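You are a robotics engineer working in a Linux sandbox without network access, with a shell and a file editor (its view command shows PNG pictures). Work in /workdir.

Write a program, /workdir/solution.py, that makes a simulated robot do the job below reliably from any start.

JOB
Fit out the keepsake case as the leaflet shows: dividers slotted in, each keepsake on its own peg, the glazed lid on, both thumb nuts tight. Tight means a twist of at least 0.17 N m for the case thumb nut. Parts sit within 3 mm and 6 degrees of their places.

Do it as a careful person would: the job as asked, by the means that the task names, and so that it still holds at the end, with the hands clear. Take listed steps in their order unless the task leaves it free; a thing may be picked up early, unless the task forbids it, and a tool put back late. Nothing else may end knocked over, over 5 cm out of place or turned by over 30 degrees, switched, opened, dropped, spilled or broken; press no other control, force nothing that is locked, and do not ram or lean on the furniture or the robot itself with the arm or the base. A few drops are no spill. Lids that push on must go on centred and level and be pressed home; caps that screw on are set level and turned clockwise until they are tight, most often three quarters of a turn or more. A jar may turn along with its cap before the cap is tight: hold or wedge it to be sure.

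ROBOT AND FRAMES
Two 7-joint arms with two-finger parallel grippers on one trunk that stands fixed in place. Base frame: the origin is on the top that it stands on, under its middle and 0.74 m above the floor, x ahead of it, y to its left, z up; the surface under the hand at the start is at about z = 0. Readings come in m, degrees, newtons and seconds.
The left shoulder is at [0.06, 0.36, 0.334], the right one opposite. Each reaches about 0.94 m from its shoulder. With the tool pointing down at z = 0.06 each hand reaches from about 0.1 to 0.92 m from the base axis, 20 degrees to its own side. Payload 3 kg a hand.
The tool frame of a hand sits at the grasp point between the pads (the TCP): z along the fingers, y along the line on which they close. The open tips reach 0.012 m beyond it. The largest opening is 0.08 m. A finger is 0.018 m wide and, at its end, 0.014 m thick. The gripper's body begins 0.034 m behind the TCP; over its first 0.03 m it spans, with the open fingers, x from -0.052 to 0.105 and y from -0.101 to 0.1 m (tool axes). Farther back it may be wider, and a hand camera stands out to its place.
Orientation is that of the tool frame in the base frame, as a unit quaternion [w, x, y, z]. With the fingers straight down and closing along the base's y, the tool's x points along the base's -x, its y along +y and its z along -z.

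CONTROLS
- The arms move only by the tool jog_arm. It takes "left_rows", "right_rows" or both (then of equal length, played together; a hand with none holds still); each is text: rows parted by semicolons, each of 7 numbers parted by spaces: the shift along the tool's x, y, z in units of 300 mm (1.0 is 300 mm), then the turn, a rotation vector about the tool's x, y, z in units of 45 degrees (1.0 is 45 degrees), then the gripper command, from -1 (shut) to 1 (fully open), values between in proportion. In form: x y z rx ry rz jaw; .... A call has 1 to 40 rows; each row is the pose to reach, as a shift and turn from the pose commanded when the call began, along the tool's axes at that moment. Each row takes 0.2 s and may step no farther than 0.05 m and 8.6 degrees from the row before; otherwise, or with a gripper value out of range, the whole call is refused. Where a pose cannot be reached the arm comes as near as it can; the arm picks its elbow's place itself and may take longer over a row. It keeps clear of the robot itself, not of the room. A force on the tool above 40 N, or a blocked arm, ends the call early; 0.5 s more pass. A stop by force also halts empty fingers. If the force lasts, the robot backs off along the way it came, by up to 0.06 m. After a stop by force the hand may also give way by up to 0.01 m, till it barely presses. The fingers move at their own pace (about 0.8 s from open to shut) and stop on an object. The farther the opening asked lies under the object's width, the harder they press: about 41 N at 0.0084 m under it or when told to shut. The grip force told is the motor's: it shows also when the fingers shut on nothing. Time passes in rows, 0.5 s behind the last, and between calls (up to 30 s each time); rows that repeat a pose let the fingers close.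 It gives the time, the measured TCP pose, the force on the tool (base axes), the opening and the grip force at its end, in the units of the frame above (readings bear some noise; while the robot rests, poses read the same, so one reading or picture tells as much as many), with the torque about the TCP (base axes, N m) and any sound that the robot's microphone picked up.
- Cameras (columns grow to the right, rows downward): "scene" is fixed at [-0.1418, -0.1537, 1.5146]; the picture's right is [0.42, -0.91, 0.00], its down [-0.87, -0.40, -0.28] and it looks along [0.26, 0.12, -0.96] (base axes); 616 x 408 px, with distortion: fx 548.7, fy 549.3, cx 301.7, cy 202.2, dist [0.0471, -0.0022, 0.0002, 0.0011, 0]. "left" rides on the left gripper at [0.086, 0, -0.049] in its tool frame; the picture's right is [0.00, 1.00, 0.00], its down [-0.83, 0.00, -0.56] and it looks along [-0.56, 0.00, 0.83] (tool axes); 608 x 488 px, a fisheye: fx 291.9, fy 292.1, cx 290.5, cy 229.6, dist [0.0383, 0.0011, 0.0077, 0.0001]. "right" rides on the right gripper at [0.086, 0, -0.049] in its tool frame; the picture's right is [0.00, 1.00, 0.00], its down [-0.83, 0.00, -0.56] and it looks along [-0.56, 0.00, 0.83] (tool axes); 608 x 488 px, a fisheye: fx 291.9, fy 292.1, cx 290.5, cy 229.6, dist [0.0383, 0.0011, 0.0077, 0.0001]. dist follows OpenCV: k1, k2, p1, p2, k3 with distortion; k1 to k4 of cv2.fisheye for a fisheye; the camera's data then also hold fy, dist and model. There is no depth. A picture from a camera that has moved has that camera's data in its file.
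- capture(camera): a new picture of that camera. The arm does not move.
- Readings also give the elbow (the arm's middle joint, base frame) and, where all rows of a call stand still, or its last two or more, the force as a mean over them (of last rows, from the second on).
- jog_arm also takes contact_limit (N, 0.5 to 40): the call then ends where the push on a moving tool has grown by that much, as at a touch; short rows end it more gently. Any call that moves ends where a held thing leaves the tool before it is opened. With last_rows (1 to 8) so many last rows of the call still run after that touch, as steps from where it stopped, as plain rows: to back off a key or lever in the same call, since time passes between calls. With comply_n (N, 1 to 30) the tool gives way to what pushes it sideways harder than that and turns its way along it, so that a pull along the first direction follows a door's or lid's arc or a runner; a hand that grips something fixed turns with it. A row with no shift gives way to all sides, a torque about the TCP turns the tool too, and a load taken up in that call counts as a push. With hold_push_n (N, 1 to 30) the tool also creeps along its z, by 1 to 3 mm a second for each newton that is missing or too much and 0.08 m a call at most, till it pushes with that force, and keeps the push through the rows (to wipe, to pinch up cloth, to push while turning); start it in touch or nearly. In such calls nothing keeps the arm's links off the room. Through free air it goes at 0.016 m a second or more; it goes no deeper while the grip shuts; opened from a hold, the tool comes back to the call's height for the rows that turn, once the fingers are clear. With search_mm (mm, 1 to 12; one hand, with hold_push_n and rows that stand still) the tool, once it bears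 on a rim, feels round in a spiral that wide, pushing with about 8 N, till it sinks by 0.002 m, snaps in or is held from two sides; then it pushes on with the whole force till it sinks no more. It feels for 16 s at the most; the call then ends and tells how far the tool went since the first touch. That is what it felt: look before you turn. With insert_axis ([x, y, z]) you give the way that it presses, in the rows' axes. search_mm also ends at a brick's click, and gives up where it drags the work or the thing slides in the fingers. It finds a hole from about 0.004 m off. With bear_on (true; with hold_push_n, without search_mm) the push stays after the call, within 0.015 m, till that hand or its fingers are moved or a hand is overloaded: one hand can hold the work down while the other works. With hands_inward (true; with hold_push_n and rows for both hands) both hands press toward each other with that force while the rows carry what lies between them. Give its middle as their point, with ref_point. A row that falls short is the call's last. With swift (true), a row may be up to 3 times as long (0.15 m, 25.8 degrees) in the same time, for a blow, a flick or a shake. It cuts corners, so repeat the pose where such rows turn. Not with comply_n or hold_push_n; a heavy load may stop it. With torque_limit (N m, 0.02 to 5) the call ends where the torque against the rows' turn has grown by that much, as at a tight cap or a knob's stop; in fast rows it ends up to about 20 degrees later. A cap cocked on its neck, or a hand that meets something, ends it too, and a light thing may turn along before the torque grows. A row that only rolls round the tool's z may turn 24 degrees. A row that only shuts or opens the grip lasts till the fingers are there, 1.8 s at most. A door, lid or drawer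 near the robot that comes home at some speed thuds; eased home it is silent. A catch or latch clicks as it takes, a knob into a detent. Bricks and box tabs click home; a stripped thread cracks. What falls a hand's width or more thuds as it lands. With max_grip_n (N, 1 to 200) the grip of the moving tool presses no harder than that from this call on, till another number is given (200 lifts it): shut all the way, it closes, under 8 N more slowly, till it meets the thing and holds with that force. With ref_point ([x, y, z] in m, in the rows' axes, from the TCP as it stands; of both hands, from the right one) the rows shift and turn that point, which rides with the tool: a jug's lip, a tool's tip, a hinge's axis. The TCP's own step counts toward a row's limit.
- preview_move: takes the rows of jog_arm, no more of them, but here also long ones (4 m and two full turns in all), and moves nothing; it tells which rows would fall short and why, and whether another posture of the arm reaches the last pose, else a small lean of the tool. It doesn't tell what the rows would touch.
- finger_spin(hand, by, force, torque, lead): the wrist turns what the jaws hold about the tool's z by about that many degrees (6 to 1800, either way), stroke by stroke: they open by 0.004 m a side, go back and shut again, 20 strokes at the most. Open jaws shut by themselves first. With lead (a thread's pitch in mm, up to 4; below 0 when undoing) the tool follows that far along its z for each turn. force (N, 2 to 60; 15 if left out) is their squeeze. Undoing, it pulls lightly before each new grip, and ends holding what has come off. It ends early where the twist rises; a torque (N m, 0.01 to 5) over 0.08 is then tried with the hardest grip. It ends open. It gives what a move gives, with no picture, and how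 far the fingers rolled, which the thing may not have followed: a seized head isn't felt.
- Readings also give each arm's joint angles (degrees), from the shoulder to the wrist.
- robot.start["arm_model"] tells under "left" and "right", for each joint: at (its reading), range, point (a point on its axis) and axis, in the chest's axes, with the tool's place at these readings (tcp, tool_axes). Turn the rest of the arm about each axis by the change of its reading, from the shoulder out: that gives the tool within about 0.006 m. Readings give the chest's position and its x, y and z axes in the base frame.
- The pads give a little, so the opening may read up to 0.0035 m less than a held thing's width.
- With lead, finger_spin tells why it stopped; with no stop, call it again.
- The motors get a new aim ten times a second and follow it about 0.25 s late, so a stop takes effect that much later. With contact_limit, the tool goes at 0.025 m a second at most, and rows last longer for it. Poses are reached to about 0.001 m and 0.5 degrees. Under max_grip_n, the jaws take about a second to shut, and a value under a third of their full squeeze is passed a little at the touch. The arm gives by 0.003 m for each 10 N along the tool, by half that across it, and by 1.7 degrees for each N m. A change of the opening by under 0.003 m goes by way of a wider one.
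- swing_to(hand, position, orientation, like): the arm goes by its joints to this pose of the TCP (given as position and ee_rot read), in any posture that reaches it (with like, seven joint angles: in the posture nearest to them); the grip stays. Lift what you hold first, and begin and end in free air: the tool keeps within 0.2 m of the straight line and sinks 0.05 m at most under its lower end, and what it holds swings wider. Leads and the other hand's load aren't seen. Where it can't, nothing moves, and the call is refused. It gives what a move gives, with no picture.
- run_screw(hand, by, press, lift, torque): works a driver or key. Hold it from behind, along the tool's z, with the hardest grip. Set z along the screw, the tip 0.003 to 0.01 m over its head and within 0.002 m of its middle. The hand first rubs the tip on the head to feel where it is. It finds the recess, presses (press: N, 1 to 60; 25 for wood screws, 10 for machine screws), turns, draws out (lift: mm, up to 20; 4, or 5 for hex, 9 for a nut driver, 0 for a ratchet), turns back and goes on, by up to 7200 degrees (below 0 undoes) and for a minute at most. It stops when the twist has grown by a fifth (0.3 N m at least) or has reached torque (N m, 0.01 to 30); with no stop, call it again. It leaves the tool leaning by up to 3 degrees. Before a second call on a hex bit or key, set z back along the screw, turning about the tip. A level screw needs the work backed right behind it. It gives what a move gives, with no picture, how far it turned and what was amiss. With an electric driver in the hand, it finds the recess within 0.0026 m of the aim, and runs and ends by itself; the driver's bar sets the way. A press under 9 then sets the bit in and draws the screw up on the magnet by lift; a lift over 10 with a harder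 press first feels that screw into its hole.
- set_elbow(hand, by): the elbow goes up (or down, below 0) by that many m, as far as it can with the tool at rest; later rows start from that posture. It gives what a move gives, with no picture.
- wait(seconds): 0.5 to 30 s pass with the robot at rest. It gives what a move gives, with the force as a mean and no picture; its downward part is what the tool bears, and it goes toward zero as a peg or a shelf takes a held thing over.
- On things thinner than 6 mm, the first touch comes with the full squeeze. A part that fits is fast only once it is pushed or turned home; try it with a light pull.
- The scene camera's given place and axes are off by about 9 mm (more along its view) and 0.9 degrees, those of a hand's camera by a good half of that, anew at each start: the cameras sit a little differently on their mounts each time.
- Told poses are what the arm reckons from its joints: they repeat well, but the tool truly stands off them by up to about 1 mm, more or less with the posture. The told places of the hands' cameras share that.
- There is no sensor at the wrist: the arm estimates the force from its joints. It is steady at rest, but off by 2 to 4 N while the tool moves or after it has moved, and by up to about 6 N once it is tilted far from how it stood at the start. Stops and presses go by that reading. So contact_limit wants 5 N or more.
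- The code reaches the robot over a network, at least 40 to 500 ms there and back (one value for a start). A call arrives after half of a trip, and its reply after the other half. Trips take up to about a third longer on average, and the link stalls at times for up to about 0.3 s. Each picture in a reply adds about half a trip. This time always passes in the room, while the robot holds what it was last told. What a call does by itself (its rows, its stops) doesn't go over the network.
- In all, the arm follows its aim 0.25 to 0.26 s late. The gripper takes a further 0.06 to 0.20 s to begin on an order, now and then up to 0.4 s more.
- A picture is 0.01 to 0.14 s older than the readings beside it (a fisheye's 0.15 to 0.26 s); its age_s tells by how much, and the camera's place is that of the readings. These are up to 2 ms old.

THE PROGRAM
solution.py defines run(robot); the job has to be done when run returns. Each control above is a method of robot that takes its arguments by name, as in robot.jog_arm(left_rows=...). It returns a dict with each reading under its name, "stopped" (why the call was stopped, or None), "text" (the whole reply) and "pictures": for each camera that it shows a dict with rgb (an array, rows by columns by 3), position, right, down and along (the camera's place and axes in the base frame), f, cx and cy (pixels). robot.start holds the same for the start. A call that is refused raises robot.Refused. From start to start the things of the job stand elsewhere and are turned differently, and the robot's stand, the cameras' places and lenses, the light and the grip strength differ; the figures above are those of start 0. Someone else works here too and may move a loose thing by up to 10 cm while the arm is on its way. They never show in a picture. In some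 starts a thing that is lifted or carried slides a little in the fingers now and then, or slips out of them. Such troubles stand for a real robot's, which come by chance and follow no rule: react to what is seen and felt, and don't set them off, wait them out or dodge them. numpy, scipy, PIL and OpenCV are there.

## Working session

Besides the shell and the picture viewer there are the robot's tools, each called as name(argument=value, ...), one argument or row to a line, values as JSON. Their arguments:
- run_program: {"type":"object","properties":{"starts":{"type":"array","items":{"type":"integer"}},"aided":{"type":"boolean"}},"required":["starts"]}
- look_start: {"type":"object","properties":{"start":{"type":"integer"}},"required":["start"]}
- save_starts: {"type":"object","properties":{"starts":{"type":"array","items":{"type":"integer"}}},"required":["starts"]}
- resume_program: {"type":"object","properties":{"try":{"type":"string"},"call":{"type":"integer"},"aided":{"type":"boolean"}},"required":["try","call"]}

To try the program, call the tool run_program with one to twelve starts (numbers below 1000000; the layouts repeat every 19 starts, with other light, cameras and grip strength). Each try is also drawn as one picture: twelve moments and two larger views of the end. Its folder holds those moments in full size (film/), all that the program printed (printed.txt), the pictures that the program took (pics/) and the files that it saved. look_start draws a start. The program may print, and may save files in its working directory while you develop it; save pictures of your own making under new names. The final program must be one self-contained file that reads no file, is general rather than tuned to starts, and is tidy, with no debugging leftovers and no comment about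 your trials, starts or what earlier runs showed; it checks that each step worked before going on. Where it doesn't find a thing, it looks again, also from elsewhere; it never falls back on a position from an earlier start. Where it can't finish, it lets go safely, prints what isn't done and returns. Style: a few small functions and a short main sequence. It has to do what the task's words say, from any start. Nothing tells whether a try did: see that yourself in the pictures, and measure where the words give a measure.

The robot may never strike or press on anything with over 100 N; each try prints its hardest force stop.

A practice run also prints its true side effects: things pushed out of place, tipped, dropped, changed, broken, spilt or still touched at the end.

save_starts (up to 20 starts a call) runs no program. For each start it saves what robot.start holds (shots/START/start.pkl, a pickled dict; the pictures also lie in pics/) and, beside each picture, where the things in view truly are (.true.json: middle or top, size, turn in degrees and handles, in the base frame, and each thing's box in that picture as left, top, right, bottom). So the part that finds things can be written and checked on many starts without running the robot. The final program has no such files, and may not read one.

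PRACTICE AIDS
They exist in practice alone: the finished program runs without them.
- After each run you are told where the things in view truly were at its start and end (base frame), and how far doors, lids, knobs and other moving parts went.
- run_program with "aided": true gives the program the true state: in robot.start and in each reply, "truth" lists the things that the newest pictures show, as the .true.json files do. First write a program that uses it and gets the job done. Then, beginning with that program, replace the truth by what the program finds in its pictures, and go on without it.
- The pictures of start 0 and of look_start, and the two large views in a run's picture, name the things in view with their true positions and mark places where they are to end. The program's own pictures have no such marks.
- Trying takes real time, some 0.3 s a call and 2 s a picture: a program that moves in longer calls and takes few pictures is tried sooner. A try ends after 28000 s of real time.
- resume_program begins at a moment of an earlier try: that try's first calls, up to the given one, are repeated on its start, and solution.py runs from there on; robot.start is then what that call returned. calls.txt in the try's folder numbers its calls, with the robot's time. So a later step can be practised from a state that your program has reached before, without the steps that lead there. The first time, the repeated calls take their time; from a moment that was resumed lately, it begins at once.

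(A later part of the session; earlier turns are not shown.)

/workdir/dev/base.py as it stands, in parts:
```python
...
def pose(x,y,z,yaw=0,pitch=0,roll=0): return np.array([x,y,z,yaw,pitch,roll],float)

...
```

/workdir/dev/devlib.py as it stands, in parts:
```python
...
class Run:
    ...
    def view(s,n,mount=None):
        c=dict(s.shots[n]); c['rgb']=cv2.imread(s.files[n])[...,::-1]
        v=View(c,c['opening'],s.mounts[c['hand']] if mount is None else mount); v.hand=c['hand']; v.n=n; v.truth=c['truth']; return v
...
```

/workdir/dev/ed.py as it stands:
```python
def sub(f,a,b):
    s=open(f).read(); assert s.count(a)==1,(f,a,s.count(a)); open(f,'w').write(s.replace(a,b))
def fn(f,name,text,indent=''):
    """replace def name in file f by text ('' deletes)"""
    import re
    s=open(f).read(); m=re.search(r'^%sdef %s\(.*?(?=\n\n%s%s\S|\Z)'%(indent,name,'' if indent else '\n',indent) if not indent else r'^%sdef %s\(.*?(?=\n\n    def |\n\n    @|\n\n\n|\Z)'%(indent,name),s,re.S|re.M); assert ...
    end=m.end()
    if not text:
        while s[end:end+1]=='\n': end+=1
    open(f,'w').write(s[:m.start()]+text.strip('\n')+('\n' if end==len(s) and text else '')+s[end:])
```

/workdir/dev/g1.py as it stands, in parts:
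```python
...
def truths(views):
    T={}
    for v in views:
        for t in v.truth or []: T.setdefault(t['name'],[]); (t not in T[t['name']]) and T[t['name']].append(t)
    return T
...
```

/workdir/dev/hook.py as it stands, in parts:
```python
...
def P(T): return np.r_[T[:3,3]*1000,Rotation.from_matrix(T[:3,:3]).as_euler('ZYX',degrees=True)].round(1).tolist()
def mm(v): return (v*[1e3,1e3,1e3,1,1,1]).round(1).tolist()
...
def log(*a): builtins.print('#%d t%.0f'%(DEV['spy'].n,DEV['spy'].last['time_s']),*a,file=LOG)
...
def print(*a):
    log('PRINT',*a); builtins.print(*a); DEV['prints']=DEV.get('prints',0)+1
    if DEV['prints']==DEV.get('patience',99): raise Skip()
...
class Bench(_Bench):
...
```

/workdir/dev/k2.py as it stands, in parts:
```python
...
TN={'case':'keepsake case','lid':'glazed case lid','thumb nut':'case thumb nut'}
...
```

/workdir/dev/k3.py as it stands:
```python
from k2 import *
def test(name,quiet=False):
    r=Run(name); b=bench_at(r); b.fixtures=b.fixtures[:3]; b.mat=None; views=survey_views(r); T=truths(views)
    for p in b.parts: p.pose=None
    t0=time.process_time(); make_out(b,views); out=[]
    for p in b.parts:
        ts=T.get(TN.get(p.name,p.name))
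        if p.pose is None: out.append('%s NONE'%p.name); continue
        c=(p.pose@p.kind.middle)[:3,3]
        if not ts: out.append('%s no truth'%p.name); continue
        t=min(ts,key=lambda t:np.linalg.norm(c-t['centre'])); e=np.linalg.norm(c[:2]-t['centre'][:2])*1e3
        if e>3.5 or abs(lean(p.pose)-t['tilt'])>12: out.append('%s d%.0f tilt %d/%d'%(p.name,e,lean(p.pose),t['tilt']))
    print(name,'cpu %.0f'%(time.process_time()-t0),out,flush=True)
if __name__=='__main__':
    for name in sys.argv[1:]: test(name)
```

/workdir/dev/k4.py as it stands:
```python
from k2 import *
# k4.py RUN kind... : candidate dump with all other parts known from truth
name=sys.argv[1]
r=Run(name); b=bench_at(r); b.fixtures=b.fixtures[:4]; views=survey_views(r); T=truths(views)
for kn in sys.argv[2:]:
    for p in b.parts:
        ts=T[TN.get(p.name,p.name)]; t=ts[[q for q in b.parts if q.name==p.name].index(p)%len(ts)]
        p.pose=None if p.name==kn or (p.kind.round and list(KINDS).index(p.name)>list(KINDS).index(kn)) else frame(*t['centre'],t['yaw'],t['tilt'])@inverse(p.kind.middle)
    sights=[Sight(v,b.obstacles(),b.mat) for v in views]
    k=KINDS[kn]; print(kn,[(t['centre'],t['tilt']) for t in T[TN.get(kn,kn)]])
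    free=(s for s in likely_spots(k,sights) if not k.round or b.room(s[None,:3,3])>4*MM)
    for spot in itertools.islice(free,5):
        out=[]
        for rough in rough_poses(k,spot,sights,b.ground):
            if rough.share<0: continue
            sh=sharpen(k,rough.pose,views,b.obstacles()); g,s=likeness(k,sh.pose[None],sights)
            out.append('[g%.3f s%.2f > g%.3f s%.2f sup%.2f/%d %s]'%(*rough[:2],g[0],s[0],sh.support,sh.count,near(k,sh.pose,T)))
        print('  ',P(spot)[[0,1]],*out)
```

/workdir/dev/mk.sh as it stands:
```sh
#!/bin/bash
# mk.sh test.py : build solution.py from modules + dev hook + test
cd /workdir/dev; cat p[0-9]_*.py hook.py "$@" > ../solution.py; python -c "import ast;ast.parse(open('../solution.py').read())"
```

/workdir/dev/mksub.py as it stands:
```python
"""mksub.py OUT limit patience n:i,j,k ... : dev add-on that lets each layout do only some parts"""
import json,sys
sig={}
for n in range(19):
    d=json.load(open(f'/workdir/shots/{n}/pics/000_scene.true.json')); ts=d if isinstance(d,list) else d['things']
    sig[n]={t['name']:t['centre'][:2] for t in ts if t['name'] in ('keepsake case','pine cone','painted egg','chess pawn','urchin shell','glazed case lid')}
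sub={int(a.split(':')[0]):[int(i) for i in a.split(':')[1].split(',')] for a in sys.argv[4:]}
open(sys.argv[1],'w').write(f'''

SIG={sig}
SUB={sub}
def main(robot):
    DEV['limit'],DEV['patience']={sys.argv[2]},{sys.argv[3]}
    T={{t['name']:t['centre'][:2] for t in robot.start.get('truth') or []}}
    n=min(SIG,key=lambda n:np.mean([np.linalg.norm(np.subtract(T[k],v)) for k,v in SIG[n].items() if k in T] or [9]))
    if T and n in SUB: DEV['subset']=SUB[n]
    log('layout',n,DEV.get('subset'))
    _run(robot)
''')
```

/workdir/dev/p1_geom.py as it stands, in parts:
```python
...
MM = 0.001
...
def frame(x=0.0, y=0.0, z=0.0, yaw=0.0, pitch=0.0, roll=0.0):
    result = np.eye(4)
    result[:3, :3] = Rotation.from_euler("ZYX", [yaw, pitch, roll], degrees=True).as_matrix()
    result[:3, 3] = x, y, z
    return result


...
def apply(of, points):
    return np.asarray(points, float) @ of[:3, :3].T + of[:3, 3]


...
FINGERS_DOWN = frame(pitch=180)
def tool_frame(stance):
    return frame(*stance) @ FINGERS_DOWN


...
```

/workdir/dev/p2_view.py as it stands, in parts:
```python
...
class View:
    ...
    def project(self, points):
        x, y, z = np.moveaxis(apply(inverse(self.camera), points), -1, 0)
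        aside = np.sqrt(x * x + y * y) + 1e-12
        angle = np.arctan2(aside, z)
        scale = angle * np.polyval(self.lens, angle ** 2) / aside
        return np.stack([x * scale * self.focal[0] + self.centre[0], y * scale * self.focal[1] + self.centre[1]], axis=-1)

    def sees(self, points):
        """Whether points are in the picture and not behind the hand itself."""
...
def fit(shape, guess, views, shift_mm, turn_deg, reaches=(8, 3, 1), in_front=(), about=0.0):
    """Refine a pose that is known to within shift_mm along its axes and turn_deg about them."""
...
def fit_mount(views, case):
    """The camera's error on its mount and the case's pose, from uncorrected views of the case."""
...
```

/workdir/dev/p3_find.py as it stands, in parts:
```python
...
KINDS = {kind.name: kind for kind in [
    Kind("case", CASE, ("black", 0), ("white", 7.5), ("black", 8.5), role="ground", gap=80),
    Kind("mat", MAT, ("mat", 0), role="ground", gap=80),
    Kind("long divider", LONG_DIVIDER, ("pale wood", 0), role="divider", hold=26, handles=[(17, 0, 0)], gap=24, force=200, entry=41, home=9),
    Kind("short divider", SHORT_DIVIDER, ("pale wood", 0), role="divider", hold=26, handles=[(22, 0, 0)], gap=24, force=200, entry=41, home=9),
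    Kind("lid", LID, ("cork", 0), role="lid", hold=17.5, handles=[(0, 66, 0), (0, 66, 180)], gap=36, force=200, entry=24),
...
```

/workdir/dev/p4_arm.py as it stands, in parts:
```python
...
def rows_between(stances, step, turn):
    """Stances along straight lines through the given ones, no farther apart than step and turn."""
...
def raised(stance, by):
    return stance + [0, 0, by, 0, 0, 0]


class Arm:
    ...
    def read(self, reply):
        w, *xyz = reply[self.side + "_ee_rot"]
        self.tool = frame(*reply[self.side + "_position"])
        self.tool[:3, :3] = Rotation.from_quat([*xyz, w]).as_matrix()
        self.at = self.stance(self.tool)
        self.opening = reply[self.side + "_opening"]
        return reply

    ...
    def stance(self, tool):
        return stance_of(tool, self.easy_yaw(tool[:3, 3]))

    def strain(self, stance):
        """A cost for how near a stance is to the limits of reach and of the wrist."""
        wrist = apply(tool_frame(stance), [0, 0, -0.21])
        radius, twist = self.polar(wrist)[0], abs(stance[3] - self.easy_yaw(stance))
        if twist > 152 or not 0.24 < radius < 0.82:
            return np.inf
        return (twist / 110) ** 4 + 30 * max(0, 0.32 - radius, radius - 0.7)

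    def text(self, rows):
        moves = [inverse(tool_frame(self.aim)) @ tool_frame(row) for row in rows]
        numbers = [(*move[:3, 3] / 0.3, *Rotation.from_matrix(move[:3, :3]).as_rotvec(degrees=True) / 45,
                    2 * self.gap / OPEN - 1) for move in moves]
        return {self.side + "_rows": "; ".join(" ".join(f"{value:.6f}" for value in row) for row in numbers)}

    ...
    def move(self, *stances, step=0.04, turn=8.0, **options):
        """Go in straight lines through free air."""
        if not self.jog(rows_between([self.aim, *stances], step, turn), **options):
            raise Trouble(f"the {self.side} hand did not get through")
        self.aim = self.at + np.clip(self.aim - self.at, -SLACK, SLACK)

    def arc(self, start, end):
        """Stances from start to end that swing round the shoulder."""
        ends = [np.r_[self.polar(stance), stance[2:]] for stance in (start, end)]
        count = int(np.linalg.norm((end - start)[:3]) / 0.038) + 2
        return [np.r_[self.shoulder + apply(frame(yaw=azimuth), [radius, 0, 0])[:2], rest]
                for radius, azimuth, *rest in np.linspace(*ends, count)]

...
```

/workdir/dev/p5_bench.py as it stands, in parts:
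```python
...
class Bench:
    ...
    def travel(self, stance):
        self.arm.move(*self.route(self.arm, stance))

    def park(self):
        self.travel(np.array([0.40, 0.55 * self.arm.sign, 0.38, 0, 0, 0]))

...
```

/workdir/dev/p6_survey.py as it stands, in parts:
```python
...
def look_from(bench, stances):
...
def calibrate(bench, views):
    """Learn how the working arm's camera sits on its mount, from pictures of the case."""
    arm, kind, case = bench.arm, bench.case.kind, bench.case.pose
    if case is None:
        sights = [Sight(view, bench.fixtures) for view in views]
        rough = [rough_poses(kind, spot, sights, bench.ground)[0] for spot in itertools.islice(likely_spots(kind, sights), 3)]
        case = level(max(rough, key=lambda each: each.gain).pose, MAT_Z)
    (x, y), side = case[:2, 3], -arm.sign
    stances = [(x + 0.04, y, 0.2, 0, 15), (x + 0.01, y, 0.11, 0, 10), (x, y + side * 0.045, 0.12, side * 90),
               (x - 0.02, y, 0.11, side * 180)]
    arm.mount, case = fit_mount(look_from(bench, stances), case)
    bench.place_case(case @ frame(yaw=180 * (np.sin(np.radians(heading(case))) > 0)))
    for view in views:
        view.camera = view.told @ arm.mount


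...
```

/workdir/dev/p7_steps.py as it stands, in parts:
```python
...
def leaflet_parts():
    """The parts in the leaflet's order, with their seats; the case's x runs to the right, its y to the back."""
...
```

View /tmp/a.png

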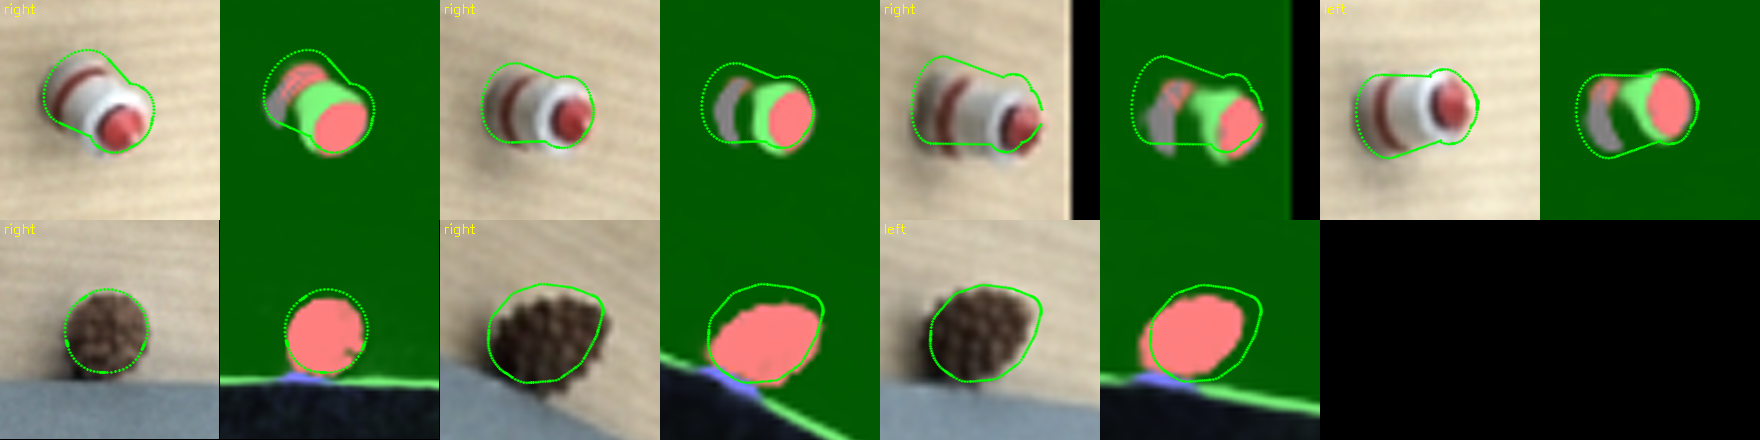

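```bash
cd /workdir/dev; export OMP_NUM_THREADS=1 OPENBLAS_NUM_THREADS=1; cat > k5.py <<'E'
from k2 import *
def resid(views,T):
    es=[]
    for n,ts in T.items():
        kn={v:k for k,v in TN.items()}.get(n,n)
        if kn not in KINDS or not KINDS[kn].round: continue
        for t in ts:
            if t['tilt']>2: continue
            k=KINDS[kn]; pose=frame(*t['centre'][:2],t['foot_top_z'][0])
            for v in views:
                if not v.sees(apply(pose,k.skin)).all(): continue
                f=fit(k.shape,pose,[v],(3,3,.1),.01)
                if f.support>.75:
                    e=v.project(f.pose[:3,3])-v.project(pose[:3,3]); es.append(np.linalg.norm(e))
    return np.sqrt(np.mean(np.square(es))),np.percentile(es,90),len(es)
for name in sys.argv[1:]:
    r=Run(name); ns=[n for n in sorted(r.shots) if n<=r.states[0]['call']]; T=truths([r.view(n) for n in ns])
    c=T['keepsake case'][0]
    for hand in ('right','left'):
        hs=[n for n in ns if r.shots[n]['hand']==hand][:7]
        old=resid([r.view(n) for n in hs[:3]],T)
        raw=[r.view(n,np.eye(4)) for n in hs]
        t0=time.time()
        m,case=fit_mount(raw,r.states[0]['case'])
        new=resid([r.view(n,m) for n in hs[:3]],T)
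        print(name,hand,'old %.2f %.2f %d'%old,'new %.2f %.2f %d'%new,P(r.mounts[hand]),P(m),P(case)[:4],c['centre'],'%.0fs'%(time.time()-t0),flush=True)
E
cat /tmp/k3a.log /tmp/k3b.log | sort; pkill -f k3.py; (python k5.py 022_start18 022_start20 022_start22 022_start23 > /tmp/a.log &  python k5.py 022_start24 022_start25 022_start26 022_start28 > /tmp/b.log; wait); cat /tmp/a.log /tmp/b.log
```

```text
017_start0 cpu 34 []
017_start4 cpu 33 ['pine cone d1 tilt 108/0']
021_start0 cpu 31 []
021_start1 cpu 44 []
021_start4 cpu 39 []
021_start6 cpu 40 []
021_start7 cpu 43 ['thread reel d4 tilt 95/90']
022_start18 cpu 36 ['pine cone d4 tilt 92/0', 'toy lighthouse d1124 tilt 83/0']
022_start20 cpu 44 []
022_start22 cpu 41 ['thread reel d2 tilt 17/0']
022_start23 cpu 42 []
022_start24 cpu 43 ['thumb nut d1 tilt 174/24']
022_start25 cpu 39 ['toy lighthouse d4 tilt 0/0']
022_start26 cpu 41 ['thread reel d5 tilt 97/90']
022_start27 cpu 39 ['thumb nut d4 tilt 0/0']
022_start28 cpu 42 []
022_start18 right old 1.39 2.02 23 new 0.58 0.91 22 [ 0.37 -5.42 -0.6   0.08  0.06 -0.2 ] [ 0.37 -5.34 -0.66 -0.39  0.2  -0.19] [407.03  15.49   9.11 -89.95] [0.407, 0.015, 0.046] 2s
022_start18 left old 1.00 1.50 13 new 0.94 1.34 13 [ 0.17 -3.18 -6.63 -0.43  0.27  0.35] [ 0.29 -3.27 -6.79 -0.42  0.24  0.28] [407.26  15.85   9.04 -89.93] [0.407, 0.015, 0.046] 1s
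022_start20 right old 0.68 0.83 17 new 0.48 0.67 17 [ 1.06 -2.26  6.73  0.31 -0.52 -0.06] [ 1.   -2.19  6.63  0.19 -0.46 -0.06] [406.74 215.31   9.16 -90.02] [0.407, 0.215, 0.046] 2s
022_start20 left old 1.13 1.31 17 new 0.66 0.92 15 [ 1.17 -5.21 -3.52  0.13 -0.05 -0.75] [ 1.09 -5.28 -3.59 -0.14  0.05 -0.79] [407.47 215.1    9.09 -89.98] [0.407, 0.215, 0.046] 1s
022_start22 right old 1.22 1.77 19 new 0.83 1.22 19 [-0.43 -0.06 -2.36  0.62 -0.07 -0.55] [-0.39  0.18 -2.25  0.21  0.05 -0.46] [407.87 114.62   8.93 -90.13] [0.407, 0.115, 0.046] 2s
022_start22 left old 1.03 1.39 16 new 0.50 0.80 15 [-3.57 -0.28 -3.54 -0.07 -0.32  0.62] [-3.69 -0.41 -3.67 -0.33 -0.2   0.53] [407.12 114.66   9.07 -90.02] [0.407, 0.115, 0.046] 2s
022_start23 right old 1.09 1.59 18 new 0.82 1.16 18 [ 2.36  3.75  4.25 -0.17  0.44 -0.19] [ 2.04  3.78  4.19 -0.26  0.57 -0.2 ] [400.85 116.53   9.09 -89.9 ] [0.4, 0.117, 0.046] 2s
022_start23 left old 0.59 0.92 11 new 0.62 0.76 11 [ 0.6   1.12 -4.18 -0.31  0.31  0.3 ] [ 0.59  1.14 -4.23 -0.19  0.29  0.29] [399.79 116.47   9.03 -89.88] [0.4, 0.117, 0.046] 2s
022_start24 right old 0.60 0.88 18 new 0.58 0.84 18 [-0.96 -1.58 -9.02  0.19  0.09 -0.05] [-1.37 -1.59 -9.32  0.18  0.2  -0.11] [406.82 115.12   9.4  -89.99] [0.407, 0.115, 0.046] 2s
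022_start24 left old 0.73 1.06 15 new 0.73 1.08 15 [ 0.57  0.13  5.57 -0.01  0.18 -0.23] [ 0.59  0.07  5.46 -0.01  0.18 -0.28] [406.7  113.81   9.19 -90.04] [0.407, 0.115, 0.046] 2s
022_start25 right old 0.89 1.23 19 new 0.88 1.19 19 [ 1.68 -2.75  5.21  0.18  0.02 -0.43] [ 1.41 -2.49  5.03  0.31  0.06 -0.37] [421.35 200.98   9.23 -94.77] [0.421, 0.202, 0.046] 2s
022_start25 left old 1.89 2.30 14 new 1.42 1.76 14 [ 3.41 -1.69  0.11  0.17 -0.23 -0.48] [ 2.66 -1.65 -0.01  0.18  0.03 -0.46] [419.97 200.83   8.89 -94.73] [0.421, 0.202, 0.046] 1s
022_start26 right old 1.30 1.77 20 new 0.50 0.69 20 [ 4.02 -0.85 -6.99  0.78  0.07 -0.19] [ 3.5  -0.78 -7.18  0.37  0.34 -0.18] [406.49 215.52   9.15 -89.97] [0.407, 0.215, 0.046] 2s
022_start26 left old 0.67 0.95 15 new 0.97 1.28 16 [  3.51  -1.96 -10.62   0.34  -0.63  -0.75] [  3.55  -2.1  -10.8    0.29  -0.62  -0.83] [407.47 214.62   9.23 -90.01] [0.407, 0.215, 0.046] 2s
022_start28 right old 2.22 2.89 21 new 0.82 1.16 22 [  3.59   5.57 -10.77   0.47  -0.43   0.17] [  2.8    5.62 -10.98  -0.09  -0.04   0.16] [407.2  214.88   9.22 -89.99] [0.407, 0.215, 0.046] 2s
022_start28 left old 0.94 1.21 18 new 1.03 1.37 18 [ 1.51 -2.53 -6.92  0.25  0.09 -0.23] [ 1.58 -2.48 -6.92  0.34  0.05 -0.22] [405.97 214.23   9.06 -90.03] [0.407, 0.215, 0.046] 2s
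```

```bash
cd /workdir/dev
python - <<'E'
from ed import *
sub('p6_survey.py',"arm.mount, case = fit_mount(look_from(bench, stances), case)","arm.mount, case = fit_mount(views + look_from(bench, stances), case)")
E
python mksub.py s1.py 900 99 0:0
python - <<'E'
s=open('/workdir/dev/s1.py').read().split('SUB=')[0]
open('/workdir/dev/sig.py','w').write(s+'''
def which(robot):
    T={t['name']:t['centre'][:2] for t in robot.start.get('truth') or []}
    return min(SIG,key=lambda n:np.mean([np.linalg.norm(np.subtract(T[k],v)) for k,v in SIG[n].items() if k in T] or [9]))
def J(arm): return [round(x) for x in DEV['spy'].last[arm.side+'_joint angles']]
''')
E
cat > y2.py <<'E'
def swing(arm,stance,like):
    t=tool_frame(stance); x,y,z,w=Rotation.from_matrix(t[:3,:3]).as_quat(); t0=DEV['spy'].last['time_s']
    try:
        r=arm.read(arm.robot.swing_to(hand=arm.side,position=t[:3,3].tolist(),orientation=[w,x,y,z],like=like)); arm.aim=arm.at
        log('SWING',arm.side,like,'->',J(arm),mm(arm.at),'%.1fs'%(r['time_s']-t0),r[arm.side+'_elbow'])
    except arm.robot.Refused as e: log('SWING refused',e)
def probe(b,arm,st):
    route=b.route(arm,st); rows=rows_between([arm.aim,*route],0.04,12)
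    rows=[rows[i] for i in np.unique(np.linspace(0,len(rows)-1,40).round().astype(int))]
    r=DEV['spy'].r.preview_move(**arm.text(rows))
    if 'every row is in reach' in r: return '.'
    t=r['text']; c='a' if 'other arm' in t else 'b' if 'body' in t else 'j' if 'joint' in t else '?'
    if c=='?': log(t[:300])
    return c.upper() if 'another posture' not in t else c
def main(robot):
    n=which(robot); b=Bench(robot,leaflet_parts())
    work,j1={0:(1,None),1:(1,55),4:(1,75),6:(0,55),7:(1,35)}[n]
    for b.arm in b.arms:
        b.arm.move(raised(b.arm.aim,max(0,0.37-b.arm.aim[2]))); b.park(); log('parked',J(b.arm))
    arm,other=b.arms[work],b.arms[1-work]; b.arm=arm; s=other.sign
    home=np.array([.476,.60*s,.38,0,0,0])
    if j1: swing(other,home,[j1,-10,-30-j1,125,0,60,-30])
    arm.gap=.035; b.travel(np.array([.36,.02*s,.3,0,0,0])); log('neutral',J(arm))
    yaws=range(0,360,30)
    for x,y,tilts in [(242,295,0),(197,215,0),(152,250,1),(131,175,0),(103,249,1),(90,213,1),(77,196,0),(89,159,0),(59,61,0),(175,278,1),(204,317,1),(272,330,0),(254,384,0),(78,126,0),(52,80,0)]:
        out=[]
        for tilt in (0,15,30) if tilts else (0,):
            row=''
            for yaw in yaws:
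                p=np.array([x*MM,y*MM*s,.016]); az=np.degrees(np.arctan2(p[1]-other.shoulder[1],p[0]-other.shoulder[0]))
                st=arm.stance(frame(*p,az)@frame(pitch=tilt)@frame(yaw=yaw*s-az)@FINGERS_DOWN)
                row+=' ' if arm.strain(st)==np.inf else probe(b,arm,st)
            out.append(row)
        log('P %3d %3d'%(x,y),'|'+'|'.join(out)+'|')
    for st in ([.16,.2,.3,0],[.16,.2,.3,-10],[.16,.2,.3,240],[.4,.1,.3,240],[.4,.1,.3,100],[.4,.1,.3,-40],[.4,.1,.3,100],[.4,-.2,.3,60]):
        st=np.array([st[0],st[1]*s,st[2],st[3]*s,0,0])
        try: arm.move(*arm.arc(arm.aim,st))
        except Trouble as e: log(e)
        log('at',mm(arm.at),J(arm))
    b.park(); log('parked',J(arm)); b.arm=other
    for st in ([.45,.3,.3,0],[.4,0,.3,-40],[.4,.55,.38,0]):
        st=np.array([st[0],st[1]*s,st[2],st[3]*s,0,0])
        try: other.move(*other.arc(other.aim,st))
        except Trouble as e: log(e)
        log('other at',mm(other.at),J(other))
    swing(other,other.aim,[-30,-20,0,125,0,60,-30])
E
./mk.sh sig.py y2.py
```

```text
(no output)
```

run_program(
  starts=[0,1,4,6,7],
  aided=true,
)

```text
start 0: the program ran to its end; ended at 84 s after 271 calls; force stops 0; side effects: none; picture: runs/023_start0/film.png
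truly, at the start (base frame, m): keepsake case middle [0.407, 0.115, 0.046], turned -90.0 degrees; long divider middle [0.289, 0.115, 0.022], turned -90.0 degrees; short divider middle [0.242, 0.195, 0.022], turned -90.0 degrees; short divider middle [0.242, 0.035, 0.022], turned -90.0 degrees; short divider middle [0.197, 0.115, 0.022], turned -90.0 degrees; urchin shell middle [0.271, -0.251, 0.011], turned 7.0 degrees; pine cone middle [0.385, -0.061, 0.028], turned -73.0 degrees; thread reel middle [0.131, 0.072, 0.016], turned 82.0 degrees; table bell middle [0.297, -0.053, 0.027], turned -177.0 degrees; bottle cork middle [0.472, -0.221, 0.027], turned -78.0 degrees; chess pawn middle [0.402, -0.107, 0.028], turned -66.0 degrees; toy lighthouse middle [0.176, -0.193, 0.028], turned -145.0 degrees; painted egg middle [0.115, -0.097, 0.017], turned 172.0 degrees; glazed case lid middle [0.368, 0.452, 0.017], turned -50.0 degrees; case thumb nut middle [0.453, -0.095, 0.014], turned 23.0 degrees; case thumb nut middle [0.4, -0.189, 0.014], turned -60.0 degrees
truly, at the end (base frame, m): keepsake case middle [0.407, 0.115, 0.046], turned -90.0 degrees; long divider middle [0.289, 0.115, 0.022], turned -90.0 degrees; short divider middle [0.242, 0.195, 0.022], turned -90.0 degrees; short divider middle [0.242, 0.035, 0.022], turned -90.0 degrees; short divider middle [0.197, 0.115, 0.022], turned -90.0 degrees; urchin shell middle [0.271, -0.251, 0.011], turned 7.0 degrees; pine cone middle [0.385, -0.061, 0.028], turned -73.0 degrees; thread reel middle [0.131, 0.072, 0.016], turned 82.0 degrees; table bell middle [0.297, -0.053, 0.027], turned -177.0 degrees; bottle cork middle [0.472, -0.221, 0.027], turned -78.0 degrees; chess pawn middle [0.402, -0.107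, 0.028], turned -66.0 degrees; toy lighthouse middle [0.176, -0.193, 0.028], turned -145.0 degrees; painted egg middle [0.115, -0.097, 0.017], turned 172.0 degrees; glazed case lid middle [0.368, 0.452, 0.017], turned -50.0 degrees; case thumb nut middle [0.453, -0.095, 0.014], turned 23.0 degrees; case thumb nut middle [0.4, -0.189, 0.014], turned -60.0 degrees

start 1: the program ran to its end; ended at 128 s after 272 calls; force stops 0; side effects: none; picture: runs/023_start1/film.png
truly, at the start (base frame, m): keepsake case middle [0.407, 0.215, 0.046], turned -90.0 degrees; long divider middle [0.289, 0.215, 0.022], turned -90.0 degrees; short divider middle [0.242, 0.295, 0.022], turned -90.0 degrees; short divider middle [0.242, 0.135, 0.022], turned -90.0 degrees; short divider middle [0.197, 0.215, 0.022], turned -90.0 degrees; urchin shell middle [0.177, 0.061, 0.02], turned -147.0 degrees; pine cone middle [0.256, -0.163, 0.011], turned -4.0 degrees; thread reel middle [0.336, -0.019, 0.025], turned -112.0 degrees; table bell middle [0.601, -0.055, 0.018], turned 38.0 degrees; bottle cork middle [0.394, -0.127, 0.027], turned -153.0 degrees; chess pawn middle [0.058, 0.069, 0.019], turned 176.0 degrees; toy lighthouse middle [0.462, -0.033, 0.028], turned 38.0 degrees; painted egg middle [0.503, -0.128, 0.026], turned 119.0 degrees; glazed case lid middle [0.347, 0.475, 0.017], turned 0.0 degrees; case thumb nut middle [0.383, -0.037, 0.014], turned 80.0 degrees; case thumb nut middle [0.252, -0.08, 0.014], turned -105.0 degrees
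truly, at the end (base frame, m): keepsake case middle [0.407, 0.215, 0.046], turned -90.0 degrees; long divider middle [0.289, 0.215, 0.022], turned -90.0 degrees; short divider middle [0.242, 0.295, 0.022], turned -90.0 degrees; short divider middle [0.242, 0.135, 0.022], turned -90.0 degrees; short divider middle [0.197, 0.215, 0.022], turned -90.0 degrees; urchin shell middle [0.177, 0.061, 0.02], turned -147.0 degrees; pine cone middle [0.256, -0.163, 0.011], turned -4.0 degrees; thread reel middle [0.336, -0.019, 0.025], turned -112.0 degrees; table bell middle [0.601, -0.055, 0.018], turned 38.0 degrees; bottle cork middle [0.394, -0.127, 0.027], turned -153.0 degrees; chess pawn middle [0.058, 0.069, 0.019], turned 176.0 degrees; toy lighthouse middle [0.462, -0.033, 0.028], turned 38.0 degrees; painted egg middle [0.503, -0.128, 0.026], turned 119.0 degrees; glazed case lid middle [0.347, 0.475, 0.017], turned 0.0 degrees; case thumb nut middle [0.383, -0.037, 0.014], turned 80.0 degrees; case thumb nut middle [0.252, -0.08, 0.014], turned -105.0 degrees

start 4: the program ran to its end; ended at 126 s after 272 calls; force stops 0; side effects: none; picture: runs/023_start4/film.png
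truly, at the start (base frame, m): keepsake case middle [0.4, 0.118, 0.046], turned -90.0 degrees; long divider middle [0.282, 0.117, 0.022], turned -90.0 degrees; short divider middle [0.235, 0.197, 0.022], turned -90.0 degrees; short divider middle [0.236, 0.037, 0.022], turned -90.0 degrees; short divider middle [0.19, 0.117, 0.022], turned -90.0 degrees; urchin shell middle [0.288, -0.12, 0.02], turned -24.0 degrees; pine cone middle [0.226, -0.246, 0.019], turned 101.0 degrees; thread reel middle [0.609, -0.151, 0.016], turned -86.0 degrees; table bell middle [0.267, -0.19, 0.027], turned -67.0 degrees; bottle cork middle [0.497, -0.197, 0.027], turned 5.0 degrees; chess pawn middle [0.126, -0.012, 0.01], turned 109.0 degrees; toy lighthouse middle [0.29, -0.268, 0.011], turned 178.0 degrees; painted egg middle [0.378, -0.262, 0.017], turned -126.0 degrees; glazed case lid middle [0.288, 0.401, 0.017], turned -167.0 degrees; case thumb nut middle [0.089, 0.159, 0.005], turned -177.0 degrees; case thumb nut middle [0.091, -0.114, 0.005], turned 21.0 degrees
truly, at the end (base frame, m): keepsake case middle [0.4, 0.118, 0.046], turned -90.0 degrees; long divider middle [0.282, 0.117, 0.022], turned -90.0 degrees; short divider middle [0.235, 0.197, 0.022], turned -90.0 degrees; short divider middle [0.236, 0.037, 0.022], turned -90.0 degrees; short divider middle [0.19, 0.117, 0.022], turned -90.0 degrees; urchin shell middle [0.288, -0.12, 0.02], turned -24.0 degrees; pine cone middle [0.226, -0.246, 0.019], turned 101.0 degrees; thread reel middle [0.609, -0.151, 0.016], turned -86.0 degrees; table bell middle [0.267, -0.19, 0.027], turned -67.0 degrees; bottle cork middle [0.497, -0.197, 0.027], turned 5.0 degrees; chess pawn middle [0.126, -0.012, 0.01], turned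 109.0 degrees; toy lighthouse middle [0.29, -0.268, 0.011], turned 178.0 degrees; painted egg middle [0.378, -0.262, 0.017], turned -126.0 degrees; glazed case lid middle [0.288, 0.401, 0.017], turned -167.0 degrees; case thumb nut middle [0.089, 0.159, 0.005], turned -177.0 degrees; case thumb nut middle [0.091, -0.114, 0.005], turned 21.0 degrees

start 6: the program ran to its end; ended at 135 s after 272 calls; force stops 0; side effects: none; picture: runs/023_start6/film.png
truly, at the start (base frame, m): keepsake case middle [0.421, 0.202, 0.046], turned -95.0 degrees; long divider middle [0.289, 0.215, 0.022], turned -90.0 degrees; short divider middle [0.242, 0.295, 0.022], turned -90.0 degrees; short divider middle [0.242, 0.135, 0.022], turned -90.0 degrees; short divider middle [0.197, 0.215, 0.022], turned -90.0 degrees; urchin shell middle [0.114, 0.152, 0.011], turned -3.0 degrees; pine cone middle [0.418, -0.222, 0.019], turned -101.0 degrees; thread reel middle [0.296, 0.041, 0.025], turned 73.0 degrees; table bell middle [0.398, -0.022, 0.027], turned 36.0 degrees; bottle cork middle [0.496, -0.089, 0.027], turned 40.0 degrees; chess pawn middle [0.58, -0.03, 0.019], turned 81.0 degrees; toy lighthouse middle [0.489, -0.042, 0.028], turned -84.0 degrees; painted egg middle [0.074, -0.038, 0.017], turned -113.0 degrees; glazed case lid middle [0.3, 0.557, 0.017], turned 5.0 degrees; case thumb nut middle [0.111, 0.243, 0.005], turned 171.0 degrees; case thumb nut middle [0.288, -0.141, 0.011], turned 120.0 degrees
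truly, at the end (base frame, m): keepsake case middle [0.421, 0.202, 0.046], turned -95.0 degrees; long divider middle [0.289, 0.215, 0.022], turned -90.0 degrees; short divider middle [0.242, 0.295, 0.022], turned -90.0 degrees; short divider middle [0.242, 0.135, 0.022], turned -90.0 degrees; short divider middle [0.197, 0.215, 0.022], turned -90.0 degrees; urchin shell middle [0.114, 0.152, 0.011], turned -3.0 degrees; pine cone middle [0.418, -0.222, 0.019], turned -101.0 degrees; thread reel middle [0.296, 0.041, 0.025], turned 73.0 degrees; table bell middle [0.398, -0.022, 0.027], turned 36.0 degrees; bottle cork middle [0.496, -0.089, 0.027], turned 40.0 degrees; chess pawn middle [0.58, -0.03, 0.019], turned 81.0 degrees; toy lighthouse middle [0.489, -0.042, 0.028], turned -84.0 degrees; painted egg middle [0.074, -0.038, 0.017], turned -113.0 degrees; glazed case lid middle [0.3, 0.557, 0.017], turned 5.0 degrees; case thumb nut middle [0.111, 0.243, 0.005], turned 171.0 degrees; case thumb nut middle [0.288, -0.141, 0.011], turned 120.0 degrees

start 7: the program ran to its end; ended at 219 s after 272 calls; force stops 0; side effects: none; picture: runs/023_start7/film.png
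truly, at the start (base frame, m): keepsake case middle [0.407, 0.215, 0.046], turned -90.0 degrees; long divider middle [0.289, 0.215, 0.022], turned -90.0 degrees; short divider middle [0.242, 0.295, 0.022], turned -90.0 degrees; short divider middle [0.242, 0.135, 0.022], turned -90.0 degrees; short divider middle [0.197, 0.215, 0.022], turned -90.0 degrees; urchin shell middle [0.589, -0.084, 0.011], turned -168.0 degrees; pine cone middle [0.265, -0.128, 0.028], turned 176.0 degrees; thread reel middle [0.127, -0.027, 0.013], turned -101.0 degrees; table bell middle [0.247, -0.172, 0.018], turned -100.0 degrees; bottle cork middle [0.185, -0.133, 0.027], turned -91.0 degrees; chess pawn middle [0.22, 0.035, 0.028], turned 51.0 degrees; toy lighthouse middle [0.515, -0.119, 0.028], turned 159.0 degrees; painted egg middle [0.152, 0.25, 0.017], turned -76.0 degrees; glazed case lid middle [0.386, 0.544, 0.017], turned -64.0 degrees; case thumb nut middle [0.118, -0.113, 0.005], turned -61.0 degrees; case thumb nut middle [0.09, 0.213, 0.005], turned -16.0 degrees
truly, at the end (base frame, m): keepsake case middle [0.407, 0.215, 0.046], turned -90.0 degrees; long divider middle [0.289, 0.215, 0.022], turned -90.0 degrees; short divider middle [0.242, 0.295, 0.022], turned -90.0 degrees; short divider middle [0.242, 0.135, 0.022], turned -90.0 degrees; short divider middle [0.197, 0.215, 0.022], turned -90.0 degrees; urchin shell middle [0.589, -0.084, 0.011], turned -168.0 degrees; pine cone middle [0.265, -0.128, 0.028], turned 176.0 degrees; thread reel middle [0.127, -0.027, 0.013], turned -101.0 degrees; table bell middle [0.247, -0.172, 0.018], turned -100.0 degrees; bottle cork middle [0.185, -0.133, 0.027], turned -91.0 degrees; chess pawn middle [0.22, 0.035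, 0.028], turned 51.0 degrees; toy lighthouse middle [0.515, -0.119, 0.028], turned 159.0 degrees; painted egg middle [0.152, 0.25, 0.017], turned -76.0 degrees; glazed case lid middle [0.386, 0.544, 0.017], turned -64.0 degrees; case thumb nut middle [0.118, -0.113, 0.005], turned -61.0 degrees; case thumb nut middle [0.09, 0.213, 0.005], turned -16.0 degrees
```

```bash
cd /workdir/runs; for s in 0 1 4 7 6; do grep ' P ' 023_start$s/log.txt | cut -d' ' -f4- | awk '{printf "%-50s\n",$0}' > /tmp/c$s; done; paste /tmp/c0 /tmp/c1 /tmp/c6; echo; paste /tmp/c4 /tmp/c7; for s in 0 1 6; do grep -v ' P ' 023_start$s/log.txt | cut -c1-250; done
```

```text
242 295 |B.BB...aAB A|                            	242 295 |B.BB...bBB B|                            	242 295 |B.BB...bBB B|                            
197 215 |.BB....AAb B|                            	197 215 |.BB....BBb B|                            	197 215 |.BB....BBb B|                            
152 250 |AAAAAAAABB  |BAABBBBABA  |BAB...BABb  |  	152 250 |AAAABBABBB  |BAABBBBBBB  |BBB...BBBb  |  	152 250 |AAAABBABBB  |BAABBBBBBB  |BBB...BBBb  |  
131 175 |BB....BBbB  |                            	131 175 |BB....BBbB  |                            	131 175 |BB....BBbB  |                            
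103 249 |AAAAAAAABB  |AAAAAAAABB  |AABBBBAAJA  |  	103 249 |AAAAAAABBB  |AAABBAAABB  |AABBBBAAJB  |  	103 249 |AAAAAAABBB  |AAABBAAABB  |AABBBBAAJB  |  
 90 213 |AAAAAAAABB  |AA...BAABB  |BB....BAaB  |  	 90 213 |AAABBAABBB  |AA...BABBB  |BB....BBbB  |  	 90 213 |AAABBAABBB  |AA...BABBB  |BB....BBbB  |  
 77 196 |AAaaaAAABB  |                            	 77 196 |AB...BABBB  |                            	 77 196 |AB...BABBB  |                            
 89 159 |B.....BbbB  |                            	 89 159 |B.....BbbB  |                            	 89 159 |B.....BbbB  |                            
 59  61 |BBBBBBBBBB  |                            	 59  61 |BBBBBBBBBB  |                            	 59  61 |BBBbBBBBBb  |                            
175 278 |AAAAAAABBB  |BAAABBBABB  |BBAB..aABB  |  	175 278 |AAAABBBBBB  |BAAABB.BBB  |BBBB..aBBB  |  	175 278 |BAAABBBBBB  |BAAABBBBBB  |BBBB..aBBB  |  
204 317 |AAAAAAABBB  |ABAAB..ABB  |B.BB..aaBJ  |  	204 317 |AAAABBBBBB  |ABAAB..BBB  |B.BB..abBJ  |  	204 317 |AAAABBBBBB  |A.AAB..BBB  |B.BB..abBJ  |  
272 330 |.......aa  .|                            	272 330 |.......bb  .|                            	272 330 |.......bb  .|                            
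254 384 |AAaBB..aaB A|                            	254 384 |BB.BB..abB A|                            	254 384 |BB.BB..abB .|                            
 78 126 |.......bbb  |                            	 78 126 |.......bbb  |                            	 78 126 |.......bbb  |                            
 52  80 |BBBBBB.bbb  |                            	 52  80 |BBBBBB.bbb  |                            	 52  80 |BBBBBB.bbb  |                            

242 295 |B.BB...aBB B|                            	242 295 |B.BB...bBB B|                            
197 215 |.BB....BBb B|                            	197 215 |.BB....BBb B|                            
152 250 |AAAABBAAAB  |BAABBBBAAB  |bAB...BABb  |  	152 250 |AAAABBABBB  |BAABBBBBBB  |BBB...BBBb  |  
131 175 |BB....BBbB  |                            	131 175 |BB....BBbB  |                            
103 249 |AAAAAAAABA  |AAABBAAABA  |AABBBBAAJA  |  	103 249 |AAAAAAAABB  |AAABBAAABB  |AABBBBAAJB  |  
 90 213 |AAABBAAABA  |AA...BAABA  |BB....BBbB  |  	 90 213 |AAAAAAAABB  |AA...BAABB  |BB....BBbB  |  
 77 196 |AA...BABBA  |                            	 77 196 |AAaaaAABBB  |                            
 89 159 |B.....BbbB  |                            	 89 159 |B.....BbbB  |                            
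 59  61 |BBBbBBBBBB  |                            	 59  61 |BBBBBBBBBB  |                            
175 278 |JJJAJAJJJB  |BJJJBBaAAB  |BBJB..aAAB  |  	175 278 |AAAABBBBBB  |BAAABBBBBB  |BBBB..aBBB  |  
204 317 |AAAAAAAAAA  |A.AAB..AAA  |B.AB..aaBJ  |  	204 317 |AAAABBBBBB  |ABAAB..BBB  |B.BB..abBJ  |  
272 330 |.......ab  .|                            	272 330 |.......bb  .|                            
254 384 |AAaAAaaaaB A|                            	254 384 |BB.BB..abB .|                            
 78 126 |.......bbb  |                            	 78 126 |.......bbb  |                            
 52  80 |BBBBBB.bbb  |                            	 52  80 |BBBBBB.bbb  |                            
#2 t5 parked [-8, -32, -19, 141, -10, 70, -20]
#4 t8 parked [-13, -31, -14, 141, -7, 69, -22]
#5 t14 neutral [17, -10, 34, 134, 7, 55, 46]
#6 t52 jog_arm  None ['right hand out of reach, approached as far as the arm can: row 8 (row 8: the arm would meet the other arm; short by 0.012 m and 0.0 degrees)']
#6 t52 the right hand did not get through
#6 t52 at [170.4, 193.9, 300.1, -0.1, -0.1, -0.1] [31, 7, 49, 118, -6, 58, 83]
#7 t53 jog_arm  None ['right hand out of reach, approached as far as the arm can: row 1 (row 1: the arm would meet the other arm; short by 0.006 m and 5.0 degrees)']
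#7 t53 the right hand did not get through
#7 t53 at [170.4, 193.8, 300.1, -0.1, -0.1, 0.0] [31, 7, 49, 118, -6, 58, 83]
#8 t54 jog_arm  None ['right hand out of reach, approached as far as the arm can: row 2 (row 2: the arm would meet the other arm; short by 0.0 m and 5.0 degrees)']
#8 t54 the right hand did not get through
#8 t54 at [170.4, 193.8, 300.1, 10.6, -0.0, 0.1] [30, 7, 50, 118, -6, 58, 73]
#9 t54 jog_arm  None ['right hand out of reach, approached as far as the arm can: row 1 (row 1: the arm would meet the other arm; short by 0.007 m and 6.0 degrees)']
#9 t54 the right hand did not get through
#9 t54 at [170.4, 193.8, 300.0, 11.0, -0.0, 0.0] [30, 7, 50, 118, -6, 58, 72]
#10 t58 at [400.6, 100.5, 299.7, 100.0, -0.0, 0.3] [9, 9, 46, 116, -7, 59, -42]
#11 t62 at [400.1, 100.3, 299.7, -40.2, -0.1, 0.1] [20, 7, 34, 116, -5, 58, 97]
#12 t66 at [400.4, 100.4, 299.7, 100.2, -0.0, 0.2] [7, 9, 48, 116, -8, 59, -41]
#13 t69 at [400.3, -199.1, 299.4, 60.0, -0.2, 0.0] [-4, -32, 28, 152, 17, 58, -49]
#14 t72 parked [-37, -30, 7, 141, 4, 69, -32]
#15 t75 other at [450.0, 300.1, 299.7, -0.0, -0.1, 0.1] [6, -25, 3, 149, 1, 56, 8]
#16 t77 other at [399.1, -0.9, 300.3, -40.0, 0.0, 0.1] [25, -7, 21, 131, 3, 56, 4]
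#17 t82 other at [400.0, 550.0, 380.1, -0.2, -0.2, 0.0] [-8, -32, -18, 141, -10, 69, -21]
#18 t84 SWING left [-30, -20, 0, 125, 0, 60, -30] -> [-44, -31, 13, 141, 7, 69, -36] [399.8, 549.6, 380.1, -0.2, -0.1, 0.1] 1.8s [0.006, 0.281, 0.6459]
#18 t84 END cpu 12 rss 97 MB
#2 t4 parked [-12, -31, -15, 141, -8, 69, -22]
#4 t9 parked [-7, -32, -19, 141, -10, 70, -20]
#5 t11 SWING left [55, -10, -85, 125, 0, 60, -30] -> [37, -29, -58, 125, -25, 72, -10] [476.0, 599.5, 380.2, -0.2, 0.1, 0.1] 2.3s [0.013, 0.4841, 0.6321]
#6 t16 neutral [23, -10, 28, 134, 6, 55, 48]
#7 t84 at [160.1, 199.9, 299.8, -0.1, -0.1, 0.0] [37, 7, 44, 117, -6, 58, 84]
#8 t86 at [159.8, 199.9, 299.9, -10.0, -0.1, 0.1] [38, 7, 43, 117, -6, 58, 94]
#9 t94 at [159.7, 199.3, 299.9, 240.0, 0.0, 0.2] [16, 13, 68, 116, -14, 59, -150]
#10 t96 at [400.0, 100.1, 300.3, 240.0, 0.2, -0.0] [-5, 12, 62, 116, -12, 59, -178]
#11 t100 at [399.6, 100.2, 300.2, 99.8, 0.1, 0.1] [10, 8, 45, 116, -7, 59, -42]
#12 t104 at [399.7, 100.2, 299.8, -40.1, 0.0, 0.1] [21, 7, 34, 116, -5, 58, 97]
#13 t109 at [399.1, 99.5, 299.6, 100.2, 0.1, 0.2] [9, 8, 46, 116, -7, 59, -42]
#14 t112 at [399.7, -200.5, 299.9, 60.0, -0.5, 0.1] [-2, -32, 26, 152, 16, 58, -48]
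#15 t115 parked [-36, -30, 6, 141, 3, 69, -32]
#16 t118 other at [451.1, 299.8, 300.4, 0.2, -0.0, 0.1] [45, -30, -34, 148, -19, 58, 24]
#17 t120 other at [401.5, -0.1, 300.8, -39.7, -0.3, 0.1] [68, -7, -21, 131, -3, 55, 9]
#18 t125 other at [398.4, 550.0, 379.3, 0.3, -0.3, -0.3] [26, -45, -45, 140, -30, 77, -2]
#19 t128 SWING left [-30, -20, 0, 125, 0, 60, -30] -> [-44, -31, 13, 142, 7, 69, -36] [398.7, 549.8, 379.6, -0.1, -0.5, 0.1] 2.9s [0.0049, 0.2799, 0.6458]
#19 t128 END cpu 12 rss 97 MB
#2 t5 parked [-22, -30, -6, 141, -3, 69, -26]
#4 t10 parked [-4, -32, -22, 141, -12, 70, -19]
#5 t12 SWING right [55, -10, -85, 125, 0, 60, -30] -> [37, -29, -59, 125, -25, 72, -10] [475.8, -600.3, 380.0, -0.0, -0.0, 0.2] 2.1s [0.012, -0.4851, 0.632]
#6 t17 neutral [9, -12, 42, 133, 9, 56, 45]
#7 t89 at [160.4, -200.8, 300.4, 0.1, -0.2, 0.1] [22, 11, 60, 116, -11, 59, 88]
#8 t91 at [159.9, -199.6, 300.0, 10.1, -0.1, -0.0] [23, 10, 59, 117, -10, 59, 97]
#9 t98 at [159.5, -199.6, 300.3, -240.1, 0.1, 0.2] [4, 48, 92, 113, -50, 76, -127]
#10 t101 at [399.7, -99.7, 300.0, -239.8, 0.1, 0.2] [-21, 54, 94, 112, -55, 80, -151]
#11 t106 at [399.4, -100.1, 299.7, -99.7, -0.2, 0.0] [-20, 27, 81, 115, -29, 64, -26]
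#12 t111 at [400.0, -100.1, 300.2, 39.9, 0.1, -0.1] [0, 10, 56, 116, -10, 59, 100]
#13 t115 at [400.0, -99.3, 299.9, -100.1, -0.2, 0.0] [-20, 26, 81, 115, -29, 64, -27]
#14 t118 at [400.0, 200.4, 300.2, -59.9, 0.0, 0.3] [-97, 48, 127, 149, -40, 69, -3]
#15 t121 parked [-138, 59, 127, 138, -43, 88, 10]
#16 t124 other at [449.4, -299.8, 298.7, -0.2, -0.1, -0.2] [45, -30, -35, 149, -20, 58, 25]
#17 t126 other at [400.1, 0.1, 298.3, 39.8, 0.4, -0.2] [70, -7, -22, 131, -3, 56, 9]
#18 t132 other at [400.1, -549.9, 380.6, 0.1, -0.1, -0.0] [26, -45, -45, 139, -31, 78, -2]
#19 t134 SWING right [-30, -20, 0, 125, 0, 60, -30] -> [-44, -31, 13, 141, 7, 69, -35] [399.9, -549.9, 380.1, -0.3, 0.0, 0.1] 2.9s [0.007, -0.2811, 0.647]
#19 t134 END cpu 12 rss 97 MB
```

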